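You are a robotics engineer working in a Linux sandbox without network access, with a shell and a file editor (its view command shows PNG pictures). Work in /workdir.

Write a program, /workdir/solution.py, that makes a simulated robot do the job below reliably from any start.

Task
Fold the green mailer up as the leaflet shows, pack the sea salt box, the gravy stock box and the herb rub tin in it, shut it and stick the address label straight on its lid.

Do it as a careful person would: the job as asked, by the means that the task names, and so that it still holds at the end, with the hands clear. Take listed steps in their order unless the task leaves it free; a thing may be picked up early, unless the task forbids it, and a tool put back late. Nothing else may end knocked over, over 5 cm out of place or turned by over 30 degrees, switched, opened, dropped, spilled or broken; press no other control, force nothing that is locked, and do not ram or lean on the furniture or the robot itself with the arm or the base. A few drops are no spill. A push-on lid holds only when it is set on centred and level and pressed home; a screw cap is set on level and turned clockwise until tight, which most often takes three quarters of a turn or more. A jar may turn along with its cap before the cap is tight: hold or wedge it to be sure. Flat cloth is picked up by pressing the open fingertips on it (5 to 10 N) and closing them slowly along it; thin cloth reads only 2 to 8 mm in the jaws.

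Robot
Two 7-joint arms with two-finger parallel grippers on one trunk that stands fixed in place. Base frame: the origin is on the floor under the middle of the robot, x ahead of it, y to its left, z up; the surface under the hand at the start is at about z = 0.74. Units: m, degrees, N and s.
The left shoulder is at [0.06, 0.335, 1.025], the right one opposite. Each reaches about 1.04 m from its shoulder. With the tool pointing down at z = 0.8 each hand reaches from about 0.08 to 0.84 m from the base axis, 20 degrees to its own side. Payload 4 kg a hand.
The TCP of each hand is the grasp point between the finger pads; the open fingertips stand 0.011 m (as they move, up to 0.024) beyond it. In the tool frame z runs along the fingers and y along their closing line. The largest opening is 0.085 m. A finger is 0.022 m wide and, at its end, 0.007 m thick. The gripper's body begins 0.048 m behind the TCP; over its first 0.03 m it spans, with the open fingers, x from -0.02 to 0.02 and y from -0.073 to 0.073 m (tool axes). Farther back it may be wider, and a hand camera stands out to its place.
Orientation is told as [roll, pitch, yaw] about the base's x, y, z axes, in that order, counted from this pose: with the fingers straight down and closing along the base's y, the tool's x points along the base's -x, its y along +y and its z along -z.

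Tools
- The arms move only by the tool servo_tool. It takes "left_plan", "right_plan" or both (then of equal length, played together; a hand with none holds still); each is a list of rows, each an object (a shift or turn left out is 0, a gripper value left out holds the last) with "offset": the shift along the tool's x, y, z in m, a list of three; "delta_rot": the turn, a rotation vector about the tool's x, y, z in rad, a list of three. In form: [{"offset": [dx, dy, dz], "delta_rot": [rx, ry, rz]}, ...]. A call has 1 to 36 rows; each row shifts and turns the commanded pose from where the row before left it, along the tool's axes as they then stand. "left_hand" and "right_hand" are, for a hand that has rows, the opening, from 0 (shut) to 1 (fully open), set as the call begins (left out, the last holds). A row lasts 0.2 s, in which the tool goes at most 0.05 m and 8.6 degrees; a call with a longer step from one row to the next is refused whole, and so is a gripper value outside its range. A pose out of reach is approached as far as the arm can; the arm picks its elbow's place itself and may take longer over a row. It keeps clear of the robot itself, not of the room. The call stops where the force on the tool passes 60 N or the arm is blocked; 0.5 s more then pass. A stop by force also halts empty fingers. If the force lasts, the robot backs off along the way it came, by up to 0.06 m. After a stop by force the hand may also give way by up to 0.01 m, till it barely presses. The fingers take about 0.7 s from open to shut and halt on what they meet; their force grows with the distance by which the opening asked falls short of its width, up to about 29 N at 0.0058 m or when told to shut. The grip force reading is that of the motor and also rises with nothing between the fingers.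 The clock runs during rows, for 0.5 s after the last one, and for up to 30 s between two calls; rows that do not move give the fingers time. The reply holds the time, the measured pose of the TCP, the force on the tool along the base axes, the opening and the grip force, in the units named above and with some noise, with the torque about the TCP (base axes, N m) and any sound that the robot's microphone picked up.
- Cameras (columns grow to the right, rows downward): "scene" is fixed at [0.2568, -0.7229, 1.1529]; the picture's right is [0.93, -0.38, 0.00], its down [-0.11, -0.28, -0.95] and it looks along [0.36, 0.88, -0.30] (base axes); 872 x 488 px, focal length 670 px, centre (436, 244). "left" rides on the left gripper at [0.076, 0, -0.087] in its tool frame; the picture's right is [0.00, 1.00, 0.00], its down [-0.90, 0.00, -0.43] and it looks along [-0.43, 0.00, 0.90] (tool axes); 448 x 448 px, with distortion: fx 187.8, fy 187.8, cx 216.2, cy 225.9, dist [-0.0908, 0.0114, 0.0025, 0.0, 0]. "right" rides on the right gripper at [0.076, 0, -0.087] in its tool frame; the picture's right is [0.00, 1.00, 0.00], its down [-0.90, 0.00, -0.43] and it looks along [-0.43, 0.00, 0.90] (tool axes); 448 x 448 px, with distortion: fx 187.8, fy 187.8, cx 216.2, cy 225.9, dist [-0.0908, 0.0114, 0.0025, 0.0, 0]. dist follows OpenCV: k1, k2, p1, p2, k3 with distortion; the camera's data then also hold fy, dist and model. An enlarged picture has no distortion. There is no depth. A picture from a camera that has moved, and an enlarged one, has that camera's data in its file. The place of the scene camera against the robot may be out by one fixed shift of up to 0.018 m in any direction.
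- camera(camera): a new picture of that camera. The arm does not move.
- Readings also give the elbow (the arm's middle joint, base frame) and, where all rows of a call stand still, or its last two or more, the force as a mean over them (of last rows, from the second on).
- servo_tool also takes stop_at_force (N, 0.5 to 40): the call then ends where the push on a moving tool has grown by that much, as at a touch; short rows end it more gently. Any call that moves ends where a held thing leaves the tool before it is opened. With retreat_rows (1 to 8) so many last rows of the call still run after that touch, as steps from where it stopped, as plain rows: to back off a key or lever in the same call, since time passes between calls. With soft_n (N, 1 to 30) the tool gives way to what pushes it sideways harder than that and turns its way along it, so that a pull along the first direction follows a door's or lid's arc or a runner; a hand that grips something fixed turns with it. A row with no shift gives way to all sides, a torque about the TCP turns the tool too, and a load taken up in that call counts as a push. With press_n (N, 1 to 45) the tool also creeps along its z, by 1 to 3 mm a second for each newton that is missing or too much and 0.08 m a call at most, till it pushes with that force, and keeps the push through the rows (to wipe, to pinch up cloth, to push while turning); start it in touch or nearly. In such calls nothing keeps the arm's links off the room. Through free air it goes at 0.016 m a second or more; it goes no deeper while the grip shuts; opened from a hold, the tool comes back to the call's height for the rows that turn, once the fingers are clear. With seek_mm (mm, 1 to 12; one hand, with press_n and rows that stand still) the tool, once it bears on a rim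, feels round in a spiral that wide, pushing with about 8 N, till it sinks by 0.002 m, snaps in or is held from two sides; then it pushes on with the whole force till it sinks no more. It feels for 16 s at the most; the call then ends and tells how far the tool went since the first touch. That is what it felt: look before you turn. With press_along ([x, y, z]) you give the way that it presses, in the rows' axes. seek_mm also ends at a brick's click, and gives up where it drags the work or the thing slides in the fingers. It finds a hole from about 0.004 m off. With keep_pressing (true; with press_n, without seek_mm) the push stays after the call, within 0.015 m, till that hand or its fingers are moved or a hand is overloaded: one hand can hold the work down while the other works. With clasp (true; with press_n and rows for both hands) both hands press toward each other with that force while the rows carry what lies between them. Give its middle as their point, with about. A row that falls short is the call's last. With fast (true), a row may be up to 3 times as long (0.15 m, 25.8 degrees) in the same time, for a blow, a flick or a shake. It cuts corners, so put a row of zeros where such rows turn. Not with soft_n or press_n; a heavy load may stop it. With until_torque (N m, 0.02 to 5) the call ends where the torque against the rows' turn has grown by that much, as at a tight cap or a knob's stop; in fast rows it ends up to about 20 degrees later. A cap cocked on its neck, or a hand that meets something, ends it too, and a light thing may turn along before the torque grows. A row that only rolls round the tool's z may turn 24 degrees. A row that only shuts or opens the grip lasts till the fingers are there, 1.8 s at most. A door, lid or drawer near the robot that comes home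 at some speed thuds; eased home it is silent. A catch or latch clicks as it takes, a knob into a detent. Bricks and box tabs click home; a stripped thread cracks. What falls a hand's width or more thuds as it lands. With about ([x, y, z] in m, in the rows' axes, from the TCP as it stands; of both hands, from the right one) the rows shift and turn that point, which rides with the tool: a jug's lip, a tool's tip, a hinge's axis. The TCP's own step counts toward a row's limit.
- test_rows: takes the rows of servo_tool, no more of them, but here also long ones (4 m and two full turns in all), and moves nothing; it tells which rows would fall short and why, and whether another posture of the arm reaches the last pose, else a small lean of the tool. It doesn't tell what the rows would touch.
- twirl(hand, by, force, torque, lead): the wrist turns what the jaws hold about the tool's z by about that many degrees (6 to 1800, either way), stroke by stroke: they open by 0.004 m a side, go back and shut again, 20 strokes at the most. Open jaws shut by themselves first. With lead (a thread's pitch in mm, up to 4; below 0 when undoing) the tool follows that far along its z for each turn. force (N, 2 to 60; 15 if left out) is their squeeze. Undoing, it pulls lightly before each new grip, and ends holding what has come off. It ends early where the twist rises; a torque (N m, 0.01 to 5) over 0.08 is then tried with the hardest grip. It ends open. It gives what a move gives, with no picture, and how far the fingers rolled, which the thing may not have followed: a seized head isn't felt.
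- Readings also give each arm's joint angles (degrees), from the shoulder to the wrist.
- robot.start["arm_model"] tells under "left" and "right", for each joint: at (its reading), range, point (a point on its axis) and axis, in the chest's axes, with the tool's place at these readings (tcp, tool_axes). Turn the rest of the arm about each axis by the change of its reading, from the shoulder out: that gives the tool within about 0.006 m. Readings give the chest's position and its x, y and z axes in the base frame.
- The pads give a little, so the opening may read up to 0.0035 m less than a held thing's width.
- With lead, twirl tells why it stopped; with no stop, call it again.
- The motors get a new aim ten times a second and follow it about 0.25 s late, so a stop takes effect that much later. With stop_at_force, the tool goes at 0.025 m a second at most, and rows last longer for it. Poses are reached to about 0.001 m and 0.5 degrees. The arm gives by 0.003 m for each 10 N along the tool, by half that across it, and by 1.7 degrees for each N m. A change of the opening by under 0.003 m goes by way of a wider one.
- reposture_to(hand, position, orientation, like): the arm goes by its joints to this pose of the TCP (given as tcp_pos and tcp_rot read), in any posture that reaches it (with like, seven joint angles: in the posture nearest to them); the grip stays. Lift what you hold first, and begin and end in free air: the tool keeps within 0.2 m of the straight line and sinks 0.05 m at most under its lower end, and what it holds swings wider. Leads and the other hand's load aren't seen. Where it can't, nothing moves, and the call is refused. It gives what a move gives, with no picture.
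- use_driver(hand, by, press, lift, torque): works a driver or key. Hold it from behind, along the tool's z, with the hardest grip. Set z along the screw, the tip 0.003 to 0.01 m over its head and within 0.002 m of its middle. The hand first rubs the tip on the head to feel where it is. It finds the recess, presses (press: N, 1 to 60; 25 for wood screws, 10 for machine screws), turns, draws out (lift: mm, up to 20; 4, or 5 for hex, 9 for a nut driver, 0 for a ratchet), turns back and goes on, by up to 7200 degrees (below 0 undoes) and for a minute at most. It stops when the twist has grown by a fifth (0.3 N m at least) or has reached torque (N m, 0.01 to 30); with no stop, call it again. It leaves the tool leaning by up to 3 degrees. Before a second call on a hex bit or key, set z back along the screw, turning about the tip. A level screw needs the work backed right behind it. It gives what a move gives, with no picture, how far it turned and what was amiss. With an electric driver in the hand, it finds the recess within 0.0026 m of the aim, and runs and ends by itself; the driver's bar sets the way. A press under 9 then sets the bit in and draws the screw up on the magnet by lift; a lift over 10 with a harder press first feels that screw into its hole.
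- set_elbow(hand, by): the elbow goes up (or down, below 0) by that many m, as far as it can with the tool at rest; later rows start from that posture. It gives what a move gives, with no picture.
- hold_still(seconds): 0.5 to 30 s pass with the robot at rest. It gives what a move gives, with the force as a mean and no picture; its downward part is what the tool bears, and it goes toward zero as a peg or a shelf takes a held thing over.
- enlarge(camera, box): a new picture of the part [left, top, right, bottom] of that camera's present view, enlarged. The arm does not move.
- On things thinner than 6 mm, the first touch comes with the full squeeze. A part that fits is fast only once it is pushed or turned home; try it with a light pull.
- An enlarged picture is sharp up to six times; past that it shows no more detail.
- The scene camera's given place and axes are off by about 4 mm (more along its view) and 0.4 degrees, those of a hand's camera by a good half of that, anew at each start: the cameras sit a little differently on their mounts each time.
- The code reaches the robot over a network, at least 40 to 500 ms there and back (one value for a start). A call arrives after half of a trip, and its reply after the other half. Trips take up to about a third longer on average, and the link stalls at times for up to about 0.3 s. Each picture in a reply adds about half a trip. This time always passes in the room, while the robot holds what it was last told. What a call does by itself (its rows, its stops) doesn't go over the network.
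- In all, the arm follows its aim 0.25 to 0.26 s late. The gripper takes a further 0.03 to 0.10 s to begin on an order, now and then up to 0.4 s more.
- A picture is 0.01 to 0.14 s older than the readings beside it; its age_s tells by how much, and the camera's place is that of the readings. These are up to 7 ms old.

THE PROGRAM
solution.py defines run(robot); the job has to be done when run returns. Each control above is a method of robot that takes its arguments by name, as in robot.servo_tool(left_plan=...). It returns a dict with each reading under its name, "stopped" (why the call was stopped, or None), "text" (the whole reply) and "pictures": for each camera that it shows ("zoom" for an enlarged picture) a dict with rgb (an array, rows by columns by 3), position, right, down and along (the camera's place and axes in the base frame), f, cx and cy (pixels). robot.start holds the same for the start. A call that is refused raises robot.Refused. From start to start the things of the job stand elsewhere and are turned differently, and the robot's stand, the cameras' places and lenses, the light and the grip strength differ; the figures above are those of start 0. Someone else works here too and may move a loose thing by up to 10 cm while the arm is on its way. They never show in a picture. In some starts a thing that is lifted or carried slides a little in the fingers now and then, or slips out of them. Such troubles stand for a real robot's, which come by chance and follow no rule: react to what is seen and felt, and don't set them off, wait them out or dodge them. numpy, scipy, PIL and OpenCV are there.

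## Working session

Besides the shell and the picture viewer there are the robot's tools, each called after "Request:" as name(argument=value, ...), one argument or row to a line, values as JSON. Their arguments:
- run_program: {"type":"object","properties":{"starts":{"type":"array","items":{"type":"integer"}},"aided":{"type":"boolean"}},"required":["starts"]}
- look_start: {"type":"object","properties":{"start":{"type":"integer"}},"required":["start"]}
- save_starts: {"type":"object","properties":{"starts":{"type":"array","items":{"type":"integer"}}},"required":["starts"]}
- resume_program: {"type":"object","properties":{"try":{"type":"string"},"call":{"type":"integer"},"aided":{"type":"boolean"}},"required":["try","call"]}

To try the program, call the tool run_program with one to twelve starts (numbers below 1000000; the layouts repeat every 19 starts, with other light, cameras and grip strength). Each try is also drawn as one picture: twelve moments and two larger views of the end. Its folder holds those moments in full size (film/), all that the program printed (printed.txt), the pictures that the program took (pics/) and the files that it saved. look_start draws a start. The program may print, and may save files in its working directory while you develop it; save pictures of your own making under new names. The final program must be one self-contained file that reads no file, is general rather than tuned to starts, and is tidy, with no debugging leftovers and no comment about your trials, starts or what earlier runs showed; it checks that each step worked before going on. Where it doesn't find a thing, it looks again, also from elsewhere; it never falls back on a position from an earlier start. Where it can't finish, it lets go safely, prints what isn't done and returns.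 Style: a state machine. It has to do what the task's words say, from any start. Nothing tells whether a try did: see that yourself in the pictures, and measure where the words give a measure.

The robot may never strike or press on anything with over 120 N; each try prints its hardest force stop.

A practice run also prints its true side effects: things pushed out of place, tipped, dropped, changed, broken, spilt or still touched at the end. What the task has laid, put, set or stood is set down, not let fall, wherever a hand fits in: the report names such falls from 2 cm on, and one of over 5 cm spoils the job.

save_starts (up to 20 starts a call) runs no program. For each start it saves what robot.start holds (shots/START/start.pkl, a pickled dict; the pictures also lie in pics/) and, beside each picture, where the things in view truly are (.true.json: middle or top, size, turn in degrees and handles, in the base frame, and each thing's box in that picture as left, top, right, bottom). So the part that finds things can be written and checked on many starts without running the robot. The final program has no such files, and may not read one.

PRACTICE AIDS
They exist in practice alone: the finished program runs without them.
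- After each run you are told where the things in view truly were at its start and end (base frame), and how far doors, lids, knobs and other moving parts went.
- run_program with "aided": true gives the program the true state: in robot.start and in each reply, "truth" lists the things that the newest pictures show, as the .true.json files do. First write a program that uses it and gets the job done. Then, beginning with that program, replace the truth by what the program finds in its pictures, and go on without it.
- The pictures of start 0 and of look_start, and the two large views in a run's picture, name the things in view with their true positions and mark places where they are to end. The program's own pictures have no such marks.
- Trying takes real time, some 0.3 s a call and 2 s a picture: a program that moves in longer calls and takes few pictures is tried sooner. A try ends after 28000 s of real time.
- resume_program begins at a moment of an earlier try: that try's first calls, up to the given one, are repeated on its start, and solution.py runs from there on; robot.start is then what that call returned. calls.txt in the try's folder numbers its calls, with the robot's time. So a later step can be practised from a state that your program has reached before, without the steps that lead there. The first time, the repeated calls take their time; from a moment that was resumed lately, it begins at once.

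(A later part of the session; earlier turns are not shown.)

```bash
cd /workdir; cat src/f_watch.py src/l_job.py
```

```text
# ---------------------------------------------------------------------------- keeping track

TABLE_HEIGHT = 0.74
BASE, TABLE_MIDDLE = Frame(0, 0, 0, 0), Frame(0.55, 0, TABLE_HEIGHT, 0)
# Places of the fingertips from which the hands' cameras overlook the table, with the cameras' directions.
VANTAGES = [{"left": BASE.aim((*left, 1.03), camera), "right": BASE.aim((*right, 1.03), camera)}
            for left, right, camera in (((0.52, 0.34), (0.52, -0.04), 90), ((0.5, 0.27), (0.5, -0.15), 0),
                                        ((0.62, 0.4), (0.62, -0.35), 0), ((0.42, 0.2), (0.42, -0.3), 150))]
FACING_THE_ROBOT = range(-138, -41, 6)
FAIR_MATCH, GOOD_MATCH = 0.4, 0.5       # shares of an outline that are found in the pictures


def frame_of(state):
    return Frame(*state[:3], wrap(state[3]))


def state_of(frame, angles=()):
    return vec(*frame.origin, frame.yaw, *angles)


class Watcher:
    """Knows from pictures where the things are and how far each crease is folded."""

    def __init__(self, robot):
        self.robot, self.arms = robot, Arms(robot)
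        self.mounts = {camera: np.zeros(6) for camera in CAMERAS}
        self.tints = {camera: tint_of(robot.start["pictures"][camera]) for camera in CAMERAS}
        self.failures = 0       # how often the present step has failed
        self.z = TABLE_HEIGHT
        self.table = self.box = self.label = None
        self.places = {}
        self.folds = dict.fromkeys(CREASES, 0.0)
        self.fold_spreads = dict.fromkeys(CREASES, 0.0)
        self.unfolded = {}      # the angles that creases had before the present step

    def view(self, camera, reply):
        return View(camera, reply["pictures"][camera], self.mounts[camera], self.tints[camera])

    def look(self, cameras=CAMERAS, at=None):
        """New views; an arm hides what is behind it if it is nearer than the frame `at`, by default the mailer."""
        views = []
        for camera in cameras:
            views.append(self.view(camera, self.arms.listen(self.robot.camera(camera=camera))))
            for hand in set(HANDS) - {camera}:
                views[-1].mask(self.arms.balls(hand), (at or self.box or TABLE_MIDDLE).origin)
        return views

    def overlook(self, first=0):
        """Yields all views so far, from one more vantage each time."""
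        views = []
        for vantage in VANTAGES[first:] + VANTAGES[:first]:
            self.arms.rise(HANDS, 1.03)
            self.arms.move({hand: [aim] for hand, aim in vantage.items()}, dict.fromkeys(HANDS, FULL_OPENING))
            views = views + self.look(HANDS if views else CAMERAS)
            yield views

    def find(self, shape, views, z, spread, yaws, where, plane=0.0, rim=None):
        """The frame of a rigid thing that lies at the height z, or None."""
        chart = self.table.chart
        overhead = [view for view in views if view.camera in HANDS]
        # From the side, the thing may be hidden behind another.
        for (x, y, yaw), used in product(shape.matches(overhead, z + plane, chart, yaws, where, rim), (views, overhead)):
            state, doubt, share = shape.fit(vec(x, y, z, yaw, *spread[4:] * 0), spread, used, reaches=(6, 4, 3, 2.5, 2, 2))
            if share > GOOD_MATCH and max(doubt[:2]) < 0.003:
                return frame_of(state)
        return None

    def work_area(self):
        places = self.table.chart.places()
        return (self.table.inward(places) > 0) & (places[..., 0] < 1) & (np.abs(places[..., 1]) < 0.66)

    def find_good(self, good, views, where, z=None):
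        round_one = good.length == good.width
        return self.find(good.shape, views, z or self.z, vec(0.01, 0.01, 0, 0 if round_one else 10),
                         [0] if round_one else range(0, 180, 10), where, 0.7 * good.height)

    def spot(self, good, views):
        """The rough place of a good that does not lie flat, or None."""
        chart = self.table.chart
        shown = [chart.lay(view, view.layer(good.shape.colour)[1] > 0, self.z + 0.025) for view in views if view.camera in HANDS]
        shares = cv2.blur(np.mean(shown, 0), (5, 5)) * self.work_area() * ~self.table.taken
        if shares.max() < 0.2:
            return None
        peak = chart.place_of(np.unravel_index(shares.argmax(), chart.shape))
        blob = (shares > 0.6 * shares.max()) & (chart.distance_from(peak) < 0.07)
        return Frame(*chart.places()[blob].mean(0), self.z, 0)

    def find_label(self, views, where):
        return self.find(LABEL, views, self.z + FEEDER_HEIGHT, vec(0.01, 0.01, 0.002, 6, 0, 0), FACING_THE_ROBOT, where, rim=DARK_RIM)

    def find_blank(self, views, calibrate=False):
        """The frame of the flat mailer, or None."""
        overhead = [view for view in views if view.camera in HANDS]
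        flat = [0] * len(CREASES)
        for x, y, yaw in MAILER.matches(overhead, self.z + CARD, Chart(0.007), range(0, 360, 6)):
            state, _, share = MAILER.fit(vec(x, y, self.z, yaw, *flat), vec(0.02, 0.02, 0, 5, *flat), views, calibrate, (12, 9, 7, 5, 3.5, 2.5, 2, 2, 2))
            if share > 0.7:
                return frame_of(state)
            if calibrate:
                for mount in self.mounts.values():
                    mount[:] = 0
        return None

    def near(self, frame, radius=0.14):
        return self.work_area() & (self.table.chart.distance_from(frame.origin) < radius)

    def feeder(self):
        """The outline of the feeder with the label that stands out over it."""
        return [self.label.to_base(FEEDER_TOP), self.label.to_base(LABEL.corners[0])]

    def expect(self, folds):
        """Note to what angle creases are about to be folded, and within how much."""
        for name, (angle, spread) in folds.items():
            self.unfolded.setdefault(name, self.folds[name])
            self.folds[name], self.fold_spreads[name] = angle, spread

    def mailer_state(self):
        return state_of(self.box, self.folds.values())

    def locate(self, views=None):
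        """Find the mailer again as it now stands; tells how far it was from where it had been."""
        views = views or self.look()
        free = vec(0.006, 0.006, 0, 2)
        spread = vec(*free, *self.fold_spreads.values())
        rough = vec(*free, *[self.fold_spreads[name] * (name in self.unfolded) for name in CREASES])
        expected, results = self.mailer_state(), []
        for shift in [(0, 0), (0, 0)] + [(0.07 * cos(a), 0.07 * sin(a)) for a in range(0, 360, 60)]:
            state = expected.copy()
            state[:2] += shift
            if results:
                state = MAILER.fit_roughly(state, vec(0.03, 0.03, 0, 8, *[0] * len(CREASES)), views)
            for name, before in self.unfolded.items():
                low, high = sorted((before, self.folds[name]))
                state = MAILER.scan(state, 4 + CREASES.index(name), sweep(low - 10, high + 10, 8), views)
            results.append(MAILER.fit(MAILER.fit_roughly(state, rough, views), spread, views))
            if results[-1][2] > 0.6:
                break
        state, doubt, share = max(results, key=lambda result: result[2])
        state, doubt, share = self.checked(state, doubt, share, len(results))
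        if share < FAIR_MATCH:
            raise Trouble("the mailer is not to be seen as it should be")
        self.box, self.unfolded = frame_of(state), {}
        for name, angle, spread in zip(CREASES, state[4:], doubt[4:]):
            self.folds[name], self.fold_spreads[name] = angle, spread and min(np.hypot(spread, 4), 12)
        return np.linalg.norm(state[:2] - expected[:2]) + 0.003 * abs(wrap(state[3] - expected[3]))

    def confirm(self):
        """Find the mailer again where the cameras tell its place no better than it is known."""
        before = state_of(self.box)
        if self.locate() < 0.012:
            self.box = frame_of((before + state_of(self.box)) / 2)

    def fix(self, folds):
        """Note creases that are held at a known angle."""
        for name, angle in folds.items():
            self.folds[name], self.fold_spreads[name] = angle, 0
            self.unfolded.pop(name, None)

    def require(self, name, least, most=180):
        if not least <= self.folds[name] <= most:
            raise Trouble(f"the crease of the {name} stands at {self.folds[name]:.0f} degrees")


# ---------------------------------------------------------------------------- the job

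MOST_FAILURES = 7


class Job(Labeller):
    """The state machine: a state's step leads on to the next state or, if it fails, to another try."""

    def __init__(self, robot):
        super().__init__(robot)
        self.states = {
            "find the things": self.survey,
            "slide the blank to the table's edge": self.place_blank,
            "crease the back wall": self.crease_back,
            "crease the front wall": self.crease_front,
            "stand the front wall up": partial(self.stand_wall, "front"),
            "stand the back wall up": partial(self.stand_wall, "back"),
            "fold the right ears in": partial(self.fold_ears, "right"),
            "fold the left ears in": partial(self.fold_ears, "left"),
            "raise the left side": partial(self.raise_side, "left"),
            "lock the left side": partial(self.lock_side, "left"),
            "raise the right side": partial(self.raise_side, "right"),
            "lock the right side": partial(self.lock_side, "right"),
            **{f"pack the {good.name}": partial(self.pack, good) for good in GOODS},
            "fold the lid's flaps": self.fold_flaps,
            "shut the lid": self.shut_lid,
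            "bring the mailer within reach of the label": self.ready_box,
            "peel the label": self.peel_label,
            "lay the label on the lid": self.lay_label,
            "press the label down": self.press_label,
        }

    def find_all(self, views, first_time):
        """Find every thing, the mailer still flat; tells whether all were there."""
        self.box = self.find_blank(views, calibrate=first_time)
        if not self.box:
            return False
        if first_time:
            blank = MAILER.outlines(self.mailer_state())
            self.table = Table([view for view in views if view.camera in HANDS], self.z, blank)
        self.places = {good.name: self.find_good(good, views, self.work_area()) for good in GOODS}
        self.label = self.find_label(views, self.work_area())
        if not (self.label and all(self.places.values())):
            return False
        self.table.forget(self.label.to_base((0, 0.03, 0)), 0.14)
        for place in self.places.values():
            self.table.forget(place.origin, 0.062)
        return True

    def survey(self):
        at_start = [self.view(camera, self.robot.start) for camera in HANDS if not self.failures]
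        for hand in HANDS:
            self.arms.reposture(hand, VANTAGES[0][hand], UPRIGHT)
        for views in islice(self.overlook(), 1, None):
            if self.find_all(at_start + views, True):
                self.feel_table()
                self.box = self.find_blank(at_start + views, calibrate=True) or self.box
                return
        raise Trouble("not all things are to be seen")

    def place_blank(self):
        for attempt in range(7):
            if (attempt or self.failures) and not any(self.find_all(views, False) for views in self.overlook(1)):
                raise Trouble("not all things are to be seen")
            goal = self.work_place()
            off = self.box.origin - goal.origin
            there = abs(off[0]) < 0.006 and abs(off[1]) < 0.012 and abs(wrap(self.box.yaw - goal.yaw)) < 2.5
            route = [self.box] if there else self.route_to(goal)
            swept = [frame.to_base(np.vstack([OUTLINE, CLASP_POINTS])) for frame in route]
            keep_out = np.vstack(swept + [route[-1].to_base(FINGER_ROOM)])
            self.planned(goal, route)
            for good in GOODS:
                if np.linalg.norm((keep_out - self.places[good.name].origin)[:, :2], axis=1).min() < (0.038 if there else 0.045):
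                    self.stand_aside()
                    self.park(good, keep_out)
            if there:
                return
            self.slide(route, EAR_END, CLASP_V, 0.0003)
        raise Trouble("the blank does not go where it is wanted")

    def draw_back(self, hand):
        """Open a hand a little, draw it back the way it points and take it out to its side."""
        arms, side = self.arms, SIDE[hand]
        if arms.tip(hand)[2] < self.z + 0.27:
            arms.stay(hand, 3, grip=min(arms.opening(hand) + 0.015, FULL_OPENING))
            with suppress(OutOfReach):
                arms.shift(hand, -0.07 * arms.pose(hand)[1][:, 2], step=0.015)
                arms.rise([hand], self.z + 0.13)
        if abs(wrap(self.box.yaw - WORK_YAW)) < 45:
            self.change_posture(hand, UPRIGHT)
            arms.go(hand, self.box.aim((side * 0.28, -0.02, 0.15), TO_FRONT - 30))
        else:
            with suppress(OutOfReach):
                arms.shift(hand, vec(0, -side * 0.15, 0.05))

    def let_go(self):
        """Set down the good that is carried and take the hands clear; the label stays in the hand."""
        arms = self.arms
        if arms.load:
            arms.load = None
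            arms.shift("left", vec(0, 0, self.z - arms.tip("left")[2]), step=0.005, stop_at_force=3)
        # The hand that holds the mailer down is the last to leave.
        for hand in sorted(HANDS, key=lambda hand: arms.force(hand)[2]):
            if hand == "right" and self.label_held:
                arms.rise([hand], self.z + 0.17)
            elif self.box:
                self.draw_back(hand)

    def recover(self, state, giving_up):
        """Get the hands clear after a failure; tells in which state to go on."""
        names = list(self.states)
        try:
            self.let_go()
            if giving_up and self.label_held:
                self.return_label()
                self.let_go()
            if names.index(state) > 1:
                self.locate()
        except (Trouble, self.robot.Refused) as trouble:
            print(f"After letting go: {trouble}.")
        go_back = state == "peel the label" or state == "crease the back wall" and self.folds["back"] < 4
        return names[names.index(state) - go_back]

    def run(self):
        names, failures = list(self.states), Counter()
        successor = dict(zip(names, names[1:]))
        state = names[0]
        while state:
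            self.failures = failures[state]
            try:
                self.entering(state)
                self.states[state]()
                state = successor.get(state)
            except (Trouble, self.robot.Refused) as trouble:
                print(f"Could not {state}: {trouble}.")
                self.failed(trouble)
                failures[state] += 1
                if failures[state] == MOST_FAILURES:
                    self.recover(state, giving_up=True)
                    print("Not done: " + "; ".join(names[names.index(state):]) + ".")
                    return
                state = self.recover(state, giving_up=False)
        print("The mailer is folded, packed, shut and labelled.")


def run(robot):
    Job(robot).run()
```

```bash
cd /workdir; cat src/g_move.py
```

```text
# ---------------------------------------------------------------------------- making room

GRIP_HEIGHT = 0.008
CLASP_V, EAR_END = 0.09, 0.1502
WORK_Y, WORK_YAW = 0.05, -90


def patch(u0, u1, v0, v1):
    return np.array([(u, v, 0) for u in sweep(u0, u1, 0.02) for v in sweep(v0, v1, 0.02)])


# Where the hands come down on the table, and where they pass low over it, while they fold.
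FINGER_ROOM = np.vstack([patch(-0.29, 0.29, -0.07, 0.07), patch(-0.21, 0.21, -0.14, 0.33)])
HAND_ROOM = np.vstack([patch(-0.3, 0.3, -0.16, 0.18), patch(-0.24, 0.24, 0.18, 0.3)])
OUTLINE = MAILER.marks[MAILER.cut][::3]
CLASP_POINTS = np.array([(side * (EAR_END + 0.02), CLASP_V, 0) for side in (-1, 1)])

# The direction of the hand's camera, and how far the wrist leans toward it.
Grasp = namedtuple("Grasp", "camera lean")


def heading(direction):
    return np.degrees(np.arctan2(direction[1], direction[0]))


class Mover(Watcher):
    """Takes the goods in the left hand and slides the mailer with both."""

    def travel(self, aims, height, grips=None):
        """Up to a clear height, across, and down to each hand's aim."""
        paths = {}
        for hand, aim in aims.items():
            now = self.arms.aim(hand, aim.tip)
            top = self.z + height
            paths[hand] = [now._replace(point=vec(*now.point[:2], max(top, now.point[2]))),
                           aim._replace(point=vec(*aim.point[:2], max(top, aim.point[2]))), aim]
        if grips:
            self.arms.move({hand: path[:1] for hand, path in paths.items()},
                           {hand: self.arms.opening(hand) + 0.003 for hand in paths})
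            paths = {hand: path[1:] for hand, path in paths.items()}
        self.arms.move(paths, grips)
        for hand in aims:
            self.arms.settle(hand)

    def change_posture(self, hand, posture):
        """High up on its own side of the mailer, bring an arm into the upright or the level posture."""
        arms, side = self.arms, SIDE[hand]
        now = arms.aim(hand, fingertips())
        u, v, w = self.box.to_local(now.point)
        with suppress(OutOfReach):
            arms.go(hand, now._replace(point=self.box.to_base((side * max(0.22, side * u), v, max(w, 0.13)))),
                    now._replace(point=self.box.to_base((side * 0.22, 0.03, 0.31))))
        camera = TO_BACK if (hand, posture) == ("right", LEVEL) else TO_LEFT
        aim = self.box.aim((side * 0.2, 0.03, 0.31), camera, (side * 80 * (posture == LEVEL), 0))
        try:
            arms.reposture(hand, aim, posture)
        except self.robot.Refused:
            arms.reposture(hand, self.box.aim((side * 0.32, 0.03, 0.33), TO_BACK), UPRIGHT)
            arms.reposture(hand, aim, posture)

    def stand_aside(self):
        """Give the left hand the room over the middle of the table."""
        if self.arms.tip("right")[1] > -0.2:
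            self.travel({"right": BASE.aim((0.5, -0.28, self.z + 0.25), 0)}, 0.25)

    def feel_table(self):
        """Touch the middle of the flat card to learn the table's height."""
        arms = self.arms
        self.stand_aside()
        self.travel({"left": BASE.aim(self.box.to_base((0, 0.06, 0.025)), 90)}, 0.15, {"left": 0.0})
        if not arms.shift("left", vec(0, 0, -0.045), step=0.003, stop_at_force=3):
            raise Trouble("the table is not where it seems to be")
        arms.stay("left", 2)
        self.z = arms.tip("left")[2] - CARD
        arms.shift("left", vec(0, 0, 0.02), step=0.012)
        if self.locate() > 0.02:
            raise Trouble("the mailer has moved")

    @staticmethod
    def grasp_aim(good, place, grasp, w):
        frame = Frame(*place.origin, grasp.camera - TO_FRONT)
        return frame.aim((0, -good.hold_at, w), TO_FRONT, (0, -grasp.lean), fingertips(good.width))

    def hemmed_in(self, good):
        """Whether the raised parts of the mailer, or another good, leave the open hand no room round a good."""
        place = self.places[good.name].origin
        edges = MAILER.points(self.mailer_state())
        limits = [(edge, 0.1) for edge in edges[edges[:, 2] > self.z + 0.05]]
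        limits += [(other.origin, 0.07) for name, other in self.places.items() if name != good.name]
        return any(np.linalg.norm((point - place)[:2]) < least for point, least in limits)

    def grasp_for(self, good, leans):
        """A grasp within the arm's reach with the first of these leans that allows one, or None."""
        place = self.places[good.name]
        toward = heading(SHOULDER["left"] - place.origin) % 360
        cameras = [min(toward, 165), 90] if good.length == good.width else [place.yaw, place.yaw + 180]
        cameras = sorted((c for c in cameras if abs(wrap(c - 45)) < 145), key=lambda c: abs(wrap(c - 100)))
        for tolerance in (1, 8):
            for grasp in (Grasp(camera, lean) for lean in leans for camera in cameras):
                aim = self.grasp_aim(good, place, grasp, GRIP_HEIGHT)
                if np.linalg.norm(within_reach("left", aim).lean - aim.lean) < tolerance:
                    return grasp
        return None

    def packing_leans(self, good):
        return range(good.lean, 17, 2)

    def seek(self, good):
        """Look for a good all over the table; if it has tumbled, draw it over till it lies flat."""
        for views in self.overlook():
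            flat = self.find_good(good, views, self.work_area())
            if flat:
                break
        place = flat or self.spot(good, views)
        if not place:
            raise Trouble(f"the {good.name} is not to be seen")
        self.places[good.name] = place
        self.stand_aside()
        if not flat:
            self.drag_clear(good)

    def pick(self, good, leans):
        """Take a good from the table; tells the grasp, or None if no such grasp reaches it."""
        height = 0.11
        for _ in range(6):
            if self.hemmed_in(good):
                self.drag_clear(good)
                height = 0.11
            grasp, place = self.grasp_for(good, leans), self.places[good.name]
            if not grasp:
                return None
            self.travel({"left": self.grasp_aim(good, place, grasp, height)}, height, {"left": good.width + 0.028})
            seen = self.find_good(good, self.look(("left", "scene"), place), self.near(place))
            self.seen(good, seen)
            if not seen:
                self.seek(good)
                height = 0.11
                continue
            self.places[good.name] = seen
            if height < 0.1 and np.linalg.norm(seen.origin - place.origin) < 0.006:
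                if good.length != good.width:
                    grasp = grasp._replace(camera=grasp.camera + wrap(seen.yaw - grasp.camera, 180))
                self.take_up(good, partial(self.grasp_aim, good, seen, grasp))
                return grasp
            height = 0.045
        raise Trouble(f"the {good.name} is not where it was seen")

    def take_up(self, good, aim_at):
        """Lower the open hand round a good, grip it and lift it a little."""
        arms = self.arms
        arms.go("left", aim_at(0.028), step=0.015)
        if arms.go("left", aim_at(GRIP_HEIGHT), step=0.004, stop_at_force=5):
            raise Trouble(f"a finger came down on the {good.name}")
        arms.stay("left", 3, grip=0.0)
        self.note("gripped", ["left"])
        if abs(arms.opening("left") - good.width) > 0.006:
            raise Trouble(f"the {good.name} is not in the hand")
        arms.load = good
        arms.go("left", aim_at(0.035), step=0.02)

    def set_down(self, good, aim_at):
        """Lower the good till it bears on something, and let go."""
        arms = self.arms
        arms.settle("left")
        arms.go("left", aim_at(GRIP_HEIGHT - 0.0015), step=0.004, stop_at_force=6)
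        self.note("down", ["left"])
        arms.load = None
        arms.stay("left", 3, grip=good.width + 0.006)
        arms.go("left", aim_at(max(0.04, arms.tip("left")[2] - self.z + 0.02)), step=0.015)

    def free_place(self, good, keep_out, margin=0.0):
        """A bare place near a good that is easy to reach and clear of the given points."""
        chart, start = self.table.chart, self.places[good.name]
        places = chart.places()
        room = [self.table.room(self.feeder()) - 0.01, self.table.inward(places), self.distance_to_points(keep_out) - margin]
        room += [chart.distance_from(place.origin) - 0.05 for name, place in self.places.items() if name != good.name]
        reach = chart.distance_from(SHOULDER["left"])
        worth = np.minimum(np.min(room, 0), 0.06) - 0.03 * chart.distance_from(start.origin) - np.abs(reach - np.clip(reach, 0.34, 0.62))
        worth[(places[..., 1] < 0.1) | (places[..., 1] > 0.58)] = -1
        return places[np.unravel_index(worth.argmax(), worth.shape)]

    def park(self, good, keep_out):
        """Carry a good to a free place."""
        grasp = self.pick(good, sorted(range(-45, 46, 5), key=abs))
        if not grasp:
            raise Trouble(f"the {good.name} is out of reach")
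        goal = Frame(*self.free_place(good, keep_out), self.z, 120)
        aim_at = partial(self.grasp_aim, good, goal, grasp._replace(camera=goal.yaw))
        self.arms.go("left", aim_at(0.035))
        self.set_down(good, aim_at)
        self.places[good.name] = goal

    def drag_clear(self, good):
        """Draw a good to a free place, with the shut fingertips pressed on its top."""
        arms, start = self.arms, self.places[good.name]
        goal = Frame(*self.free_place(good, MAILER.points(self.mailer_state()), 0.065), self.z, start.yaw)
        way = goal.origin - start.origin
        ahead = way / max(np.linalg.norm(way), 0.01)

        def over(place, w):
            return BASE.aim(place.origin - PAD_HALF_WIDTH * ahead + vec(0, 0, w), 90, 10 * ahead[:2])

        self.travel({"left": over(goal, 0.11)}, 0.11, {"left": 0.0})
        arms.go("left", over(start, 0.09))
        arms.go("left", over(start, 0.012), step=0.005, stop_at_force=3)
        if arms.tip("left")[2] > self.z + 0.06:
            raise Trouble(f"the fingers do not get down to the {good.name}")
        arms.shift("left", vec(0, 0, -0.002))
        self.note("on top", ["left"])
        arms.shift("left", way, step=0.012)
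        self.note("dragged", ["left"])
        arms.shift("left", vec(0, 0, 0.02))
        self.places[good.name] = goal

    def distance_to_points(self, points):
        chart = self.table.chart
        marked = np.zeros(chart.shape, bool)
        marked[tuple(chart.index_of(points[:, :2]).T)] = True
        return chart.distance_to(marked)

    def work_place(self):
        """Where to fold: the lid away, the front wall over the table's edge, room for the hands."""
        table = self.table
        room, frames = table.room(self.feeder()), []
        for y in np.arange(-0.06, 0.181, 0.005):
            edge = np.polyval(table.edge, y)
            frames.append(Frame(np.clip(0.44, edge + 0.075, edge + 0.11), y, self.z, WORK_YAW))

        def cost(frame):
            crowding = np.maximum(0, 0.01 - table.chart.read(room, frame.to_base(HAND_ROOM)))
            goods = frame.to_local([place.origin for place in self.places.values()])
            in_the_way = np.linalg.norm(goods[:, None] - FINGER_ROOM, axis=2).min(1) < 0.045
            return 2 * crowding.sum() + 0.03 * in_the_way.sum() + abs(frame.origin[1] - WORK_Y)

        return min(frames, key=cost)

    def route_to(self, goal):
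        """Frames along which the flat mailer slides to the goal, as clear of other things as can be."""
        table, pivot = self.table, vec(0, CLASP_V, 0)
        ends = np.array([frame.to_base(pivot)[:2] for frame in (self.box, goal)])
        grid = Chart(0.01, ends.min(0) - 0.16, np.ptp(ends, axis=0) + 0.32)
        yaws = sweep(self.box.yaw, self.box.yaw + wrap(goal.yaw - self.box.yaw), 5)
        room = table.room(self.feeder())
        from_goods = self.distance_to_points(np.array([place.origin for place in self.places.values()]))
        cost = []
        for yaw in yaws:
            outline, tips = (grid.places()[:, :, None] + ((points - pivot) @ turn_z(yaw).T)[:, :2] for points in (OUTLINE, CLASP_POINTS))
            far = np.linalg.norm(tips[:, :, ::1 if sin(yaw) < 0 else -1] - [SHOULDER[hand][:2] for hand in HANDS], axis=3)
            wants = ((0.025 - table.chart.read(room, outline), 20), (0.06 - table.chart.read(room, tips), 20),
                     (0.05 - table.chart.read(from_goods, outline), 1), (0.03 - table.inward(tips), 20), (far - 0.7, 5))
            cost.append(1 + sum(weight * (100 * np.maximum(lack, 0).max(2)) ** 2 for lack, weight in wants))
        cells = cheapest_path(np.array(cost), (0, *grid.index_of(ends[0])), (-1, *grid.index_of(ends[1])))
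        path = np.column_stack([grid.place_of(cells[:, 1:]), yaws[cells[:, 0]]])
        path = np.vstack([[(*ends[0], yaws[0])] * 3, path[1:-1], [(*ends[1], yaws[-1])] * 3])
        path = (path[:-2] + path[1:-1] + path[2:]) / 3
        return [Frame(*vec(x, y, self.z) - turn_z(yaw) @ pivot, yaw) for x, y, yaw in path]

    def slide(self, frames, half, v, w):
        """Clasp the mailer between the fingertips at u = ±half and slide it through the frames.

        It ends early where the hands have to change sides, or if the mailer is not at the first frame.
        """
        arms = self.arms
        way = -np.sign(sin(frames[0].yaw + np.clip(frames[-1].yaw - frames[0].yaw, -10, 10)))
        limit = 0.02 + max(0, way * sin(frames[0].yaw))
        frames = list(takewhile(lambda frame: way * sin(frame.yaw) < limit, frames))
        camera = TO_RIGHT if cos(frames[len(frames) // 2].yaw) > 0.4 else TO_LEFT

        def at(frame, gap, up=0.0):
            """One behind the other, the hands lean apart so that the arms keep clear."""
            lean = 14 * cos(frame.yaw) ** 2
            return {hand: frame.aim((way * side * (half + PAD_HALF_WIDTH + gap), v, w + up + PAD_THICKNESS * sin(lean)),
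                                    camera, (0, -side * np.sign(cos(frame.yaw)) * lean)) for hand, side in SIDE.items()}

        def move(*stations, step):
            arms.move({hand: [aims[hand] for aims in stations] for hand in HANDS}, step=step)

        self.travel(at(frames[0], 0.01, 0.035), 0.13, dict.fromkeys(HANDS, 0.0))
        if self.locate() > 0.008:
            return
        move(at(self.box, 0.01, 0.005), step=0.015)
        for hand in HANDS:
            arms.settle(hand)
        move(at(self.box, 0.007), at(self.box, -0.0025), step=0.004)
        self.note("clasped")
        move(*[at(frame, -0.0025) for frame in frames[1:] or frames], step=0.016)
        self.box = frames[-1]
        self.note("slid")
        move(at(self.box, 0.006), at(self.box, 0.01, 0.04), step=0.015)
```

```bash
cd /workdir; cat src/k_label.py; sed -n 1,75p src/h_fold.py
```

```text
# ---------------------------------------------------------------------------- the label

LABEL_THIRD = 2 * LABEL_HALF / 3
LABEL_PLACE = vec(0.027, 0.003, 0.074)
LAYING_TILT = 22
# Where the label has to hang over its place, and how, for it to land there.
HANGING, HANGING_TURN, HANGING_SLOPES = (0.005, -0.002, 0.028), 2, (26, 10)
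APPROACH = (0.05, -0.04, 0.03), (0, -0.025, 0)
LEAST_PULL, MOST_PULL = 3, 8
LIFT = (-0.005, 0, 0.04), (0, -0.02, 0.1)


def label_hold(label, slant, offset=(0, 0, 0), tilt=0):
    """The aim of a level hand that pinches the label's front right corner, which peels off most easily.

    The hand comes from the front at a slant of 0 and from the right at 90; `tilt` raises its side.
    """
    bend, pinch = vec(1, -1, 0) * LABEL_THIRD / 2, vec(0.026 + 0.004 * cos(slant), -0.037, 0)
    raised = turn(label.axes[:, 1], -tilt)
    axes = raised @ pose_of(label.aim((0, 0, 0), slant, 90 * vec(sin(slant), -cos(slant))))[1]
    tip = label.to_base(bend + offset) + raised @ label.axes @ (pinch - bend)
    return aim_of((tip - axes @ fingertips(), axes), fingertips())


def strain(aim):
    """By about how far the right arm would have to exceed its easy range for an aim."""
    wrist = wrist_of(aim)
    reach = np.linalg.norm(wrist - SHOULDER["right"])
    twist, bend = wrist_angles("right", aim)
    return max(reach - 0.7, 0.275 - reach, 0.22 - wrist[0], 0.002 * (twist - 145), 0.002 * (bend - 112))


def label_place(box):
    return Frame(*box.to_base(LABEL_PLACE), box.yaw)


class Labeller(Shutter):
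    """Peels the label off its feeder and sticks it on the lid."""

    def __init__(self, robot):
        super().__init__(robot)
        self.slant, self.label_held = None, False

    def label_plan(self):
        """A slant at which the right hand reaches both the label and the lid, and where the mailer has to be for it."""
        table, room, plans = self.table, self.table.room(self.feeder()), []
        peeling = {slant: max(strain(label_hold(self.label, slant, offset)) for offset in ((0, 0, 0), *APPROACH, *LIFT))
                   for slant in range(40, 86, 5)}
        slants = [slant for slant in peeling if peeling[slant] <= max(0, min(peeling.values()))]
        moves = product(np.arange(0, 0.2, 0.025), np.arange(-0.06, 0.13, 0.03), (0, 15, 30))
        for box in [self.box] + [Frame(*self.box.origin + (dx, dy, 0), WORK_YAW + turned) for dx, dy, turned in moves]:
            crowding = max(0.02 - table.chart.read(room, box.to_base(patch(-0.15, 0.15, -0.06, 0.06))).min(),
                           -table.inward(box.to_base(patch(-0.09, 0.09, -0.05, 0.05))).min())
            effort = np.linalg.norm(box.origin - self.box.origin) + 0.002 * abs(box.yaw - self.box.yaw)
            margin, effort = (0, 0) if box is self.box else (0.006, effort + 0.05)
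            for slant in slants[-3:]:
                laying = max(strain(label_hold(label_place(box), slant, (0, 0, w), LAYING_TILT)) for w in (0, 0.09))
                plans.append((50 * max(0, laying + margin, crowding + margin) + effort + 0.001 * abs(slant - 80), slant, box))
        return min(plans, key=lambda plan: plan[0])[1:]

    def label_at(self, frame, views, raised=(0, 0), spread=(0.003, 0.003, 0.001, 2, 0, 0)):
        """The label's state close to a frame, or None if it is not there."""
        state, _, share = LABEL.fit(state_of(frame, raised), vec(*spread), views)
        self.note(f"label {share:.2f} {mm(frame.to_local(state[:3]))} {state[3] - frame.yaw:.1f}", [])
        return state if share > GOOD_MATCH else None

    def sight_label(self, views):
        """Find the label on its feeder."""
        label = self.find_label(views, self.near(self.label))
        if not label:
            label = next(filter(None, (self.find_label(views, self.work_area()) for views in self.overlook())), None)
        self.seen(LABEL, label)
        if not label:
            raise Trouble("the label is not to be seen on its feeder")
        self.label = label

    def ready_box(self):
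        """Slide the shut mailer to where the label can be laid on it."""
        for _ in range(4):
            views = next(self.overlook(1))
            self.locate(views)
            self.sight_label(views)
            self.slant, goal = self.label_plan()
            if goal is self.box:
                return
            first, last = state_of(self.box), state_of(goal)
            self.slide([frame_of(first + (last - first) * share) for share in np.linspace(0, 1, 9)], HALF_LENGTH + HINGE_W, 0, 0.05)
        raise Trouble("the mailer could not be brought within reach of the label")

    def ease_off(self, way, steps):
        """Glue gives way slowly: pull with the right hand in small steps till it has; tells whether it has."""
        arms, start = self.arms, self.arms.aim("right")
        pull, done = 0, 0
        for _ in range(len(steps) + 8):
            if pull < MOST_PULL and done < len(steps):
                done += 1
            arms.go("right", *[start._replace(point=start.point + way * steps[done - 1])] * (3 if pull < LEAST_PULL else 8))
            pull = -arms.force("right") @ way
            self.note(f"ease {done} {pull:.1f}")
            if done == len(steps) and pull < LEAST_PULL:
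                return True
        return False

    def peel_label(self):
        arms = self.arms

        def at(offset=(0, 0, 0)):
            return label_hold(self.label, self.slant, offset)

        watching = BASE.aim(self.label.origin + (-0.04, 0.2, 0.12), 90, (0, 30))
        self.travel({"left": watching, "right": self.label.aim((0, -0.06, 0.08), self.slant)}, 0.2, dict.fromkeys(HANDS, FULL_OPENING))
        self.sight_label(self.look(at=self.label))
        arms.go("right", at((0.06, -0.06, 0.06)), *map(at, APPROACH), grip=0.016)
        state = self.label_at(self.label, self.look(("left", "scene"), self.label))
        if state is None or np.linalg.norm(state[:3] - self.label.origin) > 0.005:
            raise Trouble("the label has moved")
        arms.settle("right")
        arms.go("right", at(), step=0.015)
        arms.stay("right", 4, grip=0.0)
        self.note("pinched")
        if arms.opening("right") > 0.003:
            raise Trouble("the fingers did not close on the label")
        if not self.ease_off(vec(0, 0, 1), (0.003, 0.005, 0.007, 0.01)):
            arms.go("right", at(), step=0.003)
            raise Trouble("the label does not peel off")
        arms.go("right", *map(at, LIFT), step=0.012)
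        self.note("peeled")
        state = self.label_at(self.label, self.look(("left", "scene"), self.label))
        if state is not None and np.linalg.norm(state[:3] - self.label.origin) < 0.005:
            raise Trouble("the label is still on its feeder")
        self.label_held = True

    def return_label(self):
        """Lay the label back on its feeder."""
        self.arms.go("right", *[label_hold(self.label, self.slant, offset) for offset in (*LIFT[::-1], (0, 0, 0.003))], step=0.02)
        self.label_held = False

    def hanging_label(self, wanted):
        """The state of the label as it hangs from the hand over the lid."""
        views = self.look(("left", "scene"))
        spread, fits = vec(0.008, 0.008, 0.004, 6, 4, 4), []
        for u, v, turned in product((0, -0.012, 0.012), (0, -0.012, 0.012), (0, -12, 12)):
            fits.append(LABEL.fit(vec(*wanted.to_base((u, v, 0)), wanted.yaw + turned, *HANGING_SLOPES), spread, views))
            if fits[-1][2] > 0.75:
                break
        state, _, share = max(fits, key=lambda fit: fit[2])
        self.hanging(state, share, wanted)
        if share < GOOD_MATCH:
            raise Trouble("the label is not seen hanging from the hand")
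        return state

    def lay_label(self):
        arms = self.arms

        def at(w):
            return label_hold(laid, self.slant, (0, 0, w), LAYING_TILT)

        def pressing(u, v, w, lean=(-40, 10)):
            return place.aim((u, v, w), TO_BACK, lean)

        laid = place = label_place(self.box)
        aside = self.failures % 3
        arms.go("left", place.aim((-0.12, 0, 0.11 + 0.02 * aside), TO_LEFT - 20 * aside, (-15, 0)), grip=FULL_OPENING)
        arms.go("right", at(0.09))
        arms.settle("right")
        self.locate()
        laid = place = label_place(self.box)
        wanted = Frame(*place.to_base(HANGING), place.yaw + HANGING_TURN)
        for _ in range(3):
            arms.go("right", at(0.04), at(0.04), step=0.01)
            state = self.hanging_label(wanted)
            off, turned = (wanted.origin - state[:3]) * (1, 1, 0), wrap(wanted.yaw - state[3], 90)
            laid = Frame(*laid.origin + off, laid.yaw + turned)
            if np.linalg.norm(off) < 0.004 and abs(turned) < 3:
                break
        arms.go("right", at(0.035))
        arms.go("right", at(0.003), at(0.003), step=0.008)
        self.note("laid")
        arms.go("left", pressing(-0.06, 0, 0.08), pressing(0, 0.003, 0.015), grip=0.0)
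        arms.settle("left")
        arms.go("left", *[pressing(0, 0.003, -0.003)] * 2, step=0.005)
        self.bear_down("left", 16, 2000)
        arms.stay("right", 4, grip=0.008)
        self.label_held = False
        back = place.axes @ (1, -0.15, 0.22)
        if not self.ease_off(back, (0.003, 0.006, 0.009, 0.012, 0.016, 0.02, 0.026, 0.036)):
            raise Trouble("the label sticks to the finger")
        arms.shift("right", 0.05 * back + (0, 0, 0.07))
        arms.shift("left", vec(0, 0, 0.012), step=0.008)

    def press_label(self):
        """Press the label down all over and see that it lies straight on the lid."""
        arms, place = self.arms, label_place(self.box)
        spots = [(0, 0), (0, 1), (-1, 1), (-1, 0), (-1, -1), (0, -1), (1, -1), (1, 0), (1, 1)]
        self.travel({"left": place.aim((0, 0, 0.02), TO_BACK)}, 0.1, {"left": 0.0})
        for u, v in LABEL_THIRD * np.array(spots):
            arms.go("left", *[place.aim((u, v, w), TO_BACK) for w in (0.012, -0.003, -0.003)], step=0.01)
            self.note("pressed", ["left"])
            arms.go("left", place.aim((u, v, 0.012), TO_BACK), step=0.01)
        views = next(self.overlook(1))
        self.locate(views)
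        place = label_place(self.box)
        state, _, share = LABEL.fit(state_of(place, (0, 0)), vec(0.006, 0.006, 0.002, 4, 0, 0), views)
        self.final(state, share, place)
        if share < GOOD_MATCH or abs(state[3] - place.yaw) > 8:
            raise Trouble("the label is not seen lying straight on the lid")


# ---------------------------------------------------------------------------- folding

class Crease:
    """A crease of the floor: where a point of the panel beyond it is when that is folded up."""

    def __init__(self, u, v):
        self.middle = vec(u, v, HINGE_W)
        self.outward = vec(np.sign(u), np.sign(v), 0)

    def swing(self, point, angle):
        """Where a point of the flat card goes."""
        axis = np.cross(self.outward, vec(0, 0, 1))
        return self.middle + turn(axis, angle) @ (vec(*point) - self.middle)

    def angle_of(self, point):
        """The fold at which the panel's outer face passes through a point."""
        out, up = (point - self.middle) @ self.outward, point[2] - HINGE_W
        return np.degrees(np.arctan2(up, out) + np.arcsin(HINGE_W / np.hypot(out, up)))


BACK, FRONT = Crease(0, HALF_WIDTH), Crease(0, -HALF_WIDTH)
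LOCKED = {"wall": 90, "top": 81, "inner": 98, "front ear": 90, "back ear": 90}
WING_EDGE = vec(0.089, 0.240, 0), vec(0.153, 0.219, 0)


class Folder(Mover):
    """Folds the flat blank into a tray with its lid standing up."""

    def pin(self, hand, out, v, lean, force=22, opening=0.04):
        """Hold the flat card down with the fingertips, that far out on the hand's own side."""
        arms, side = self.arms, SIDE[hand]
        aim = self.box.aim((side * out, v, CARD + 0.006), OUTWARD[hand], (side * lean, 0))
        distance = np.linalg.norm(arms.tip(hand) - aim.point)
        if distance < 0.022 and arms.force(hand)[2] > force / 2:
            return
        up = pose_of(aim)[1][2]
        lowest = vec(-PAD_HALF_WIDTH * np.sign(up[0].round(3)), -(opening / 2 + PAD_THICKNESS) * np.sign(up[1].round(3)), 0)
        self.travel({hand: aim._replace(tip=fingertips(opening) + lowest)}, 0.02 if distance < 0.05 else 0.1, {hand: opening})
        arms.shift(hand, vec(0, 0, -0.012), step=0.005)
        for _ in range(3):
            missing = force - arms.force(hand)[2]
            if missing < 3:
                break
            arms.shift(hand, vec(0, 0, -missing / 3000), step=0.005)
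        if self.locate() > 0.01 or arms.force(hand)[2] < force / 2:
            raise Trouble("the card is not held down where it should be")

    def catch_edge(self, hand, crease, first, second, tilt, height):
        """Raise a flat edge a little by friction, then dip both fingers in behind it.

        `first` and `second` are the fingers' places on the edge. Returns the hand's aim as a
        function of the fold, the squeeze on the edge, the lean and the lag of the second finger.
        """
        span = np.linalg.norm(second - first)
        along = (second - first) / span
        normal = np.cross(vec(0, 0, 1), along)
        order = np.sign(normal @ crease.outward)
        normal *= order
        opening = span - PAD_THICKNESS
        dip = span * sin(tilt)

        def at(angle, squeeze, lean, lag, depth=dip, finger=0):
            tip = fingertips(opening, -PAD_HALF_WIDTH, order * (finger - 0.5) * span) - vec(0, 0, depth)
            point = crease.swing((first, second)[finger] - normal * squeeze, angle) - vec(0, 0, 0.0005)
            return self.box.aim(point, heading(normal) + order * np.degrees(lag / span), along[:2] * lean, tip)

        def push():
            return self.arms.force(hand) @ self.box.axes @ normal

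        arms = self.arms
        low = np.degrees((dip + 0.007) / ((second - crease.middle) @ crease.outward))
        self.travel({hand: at(0, -0.008, -1, 0.004, -0.005)}, height, {hand: opening})
        for force in (5.5, 7, 8):
```

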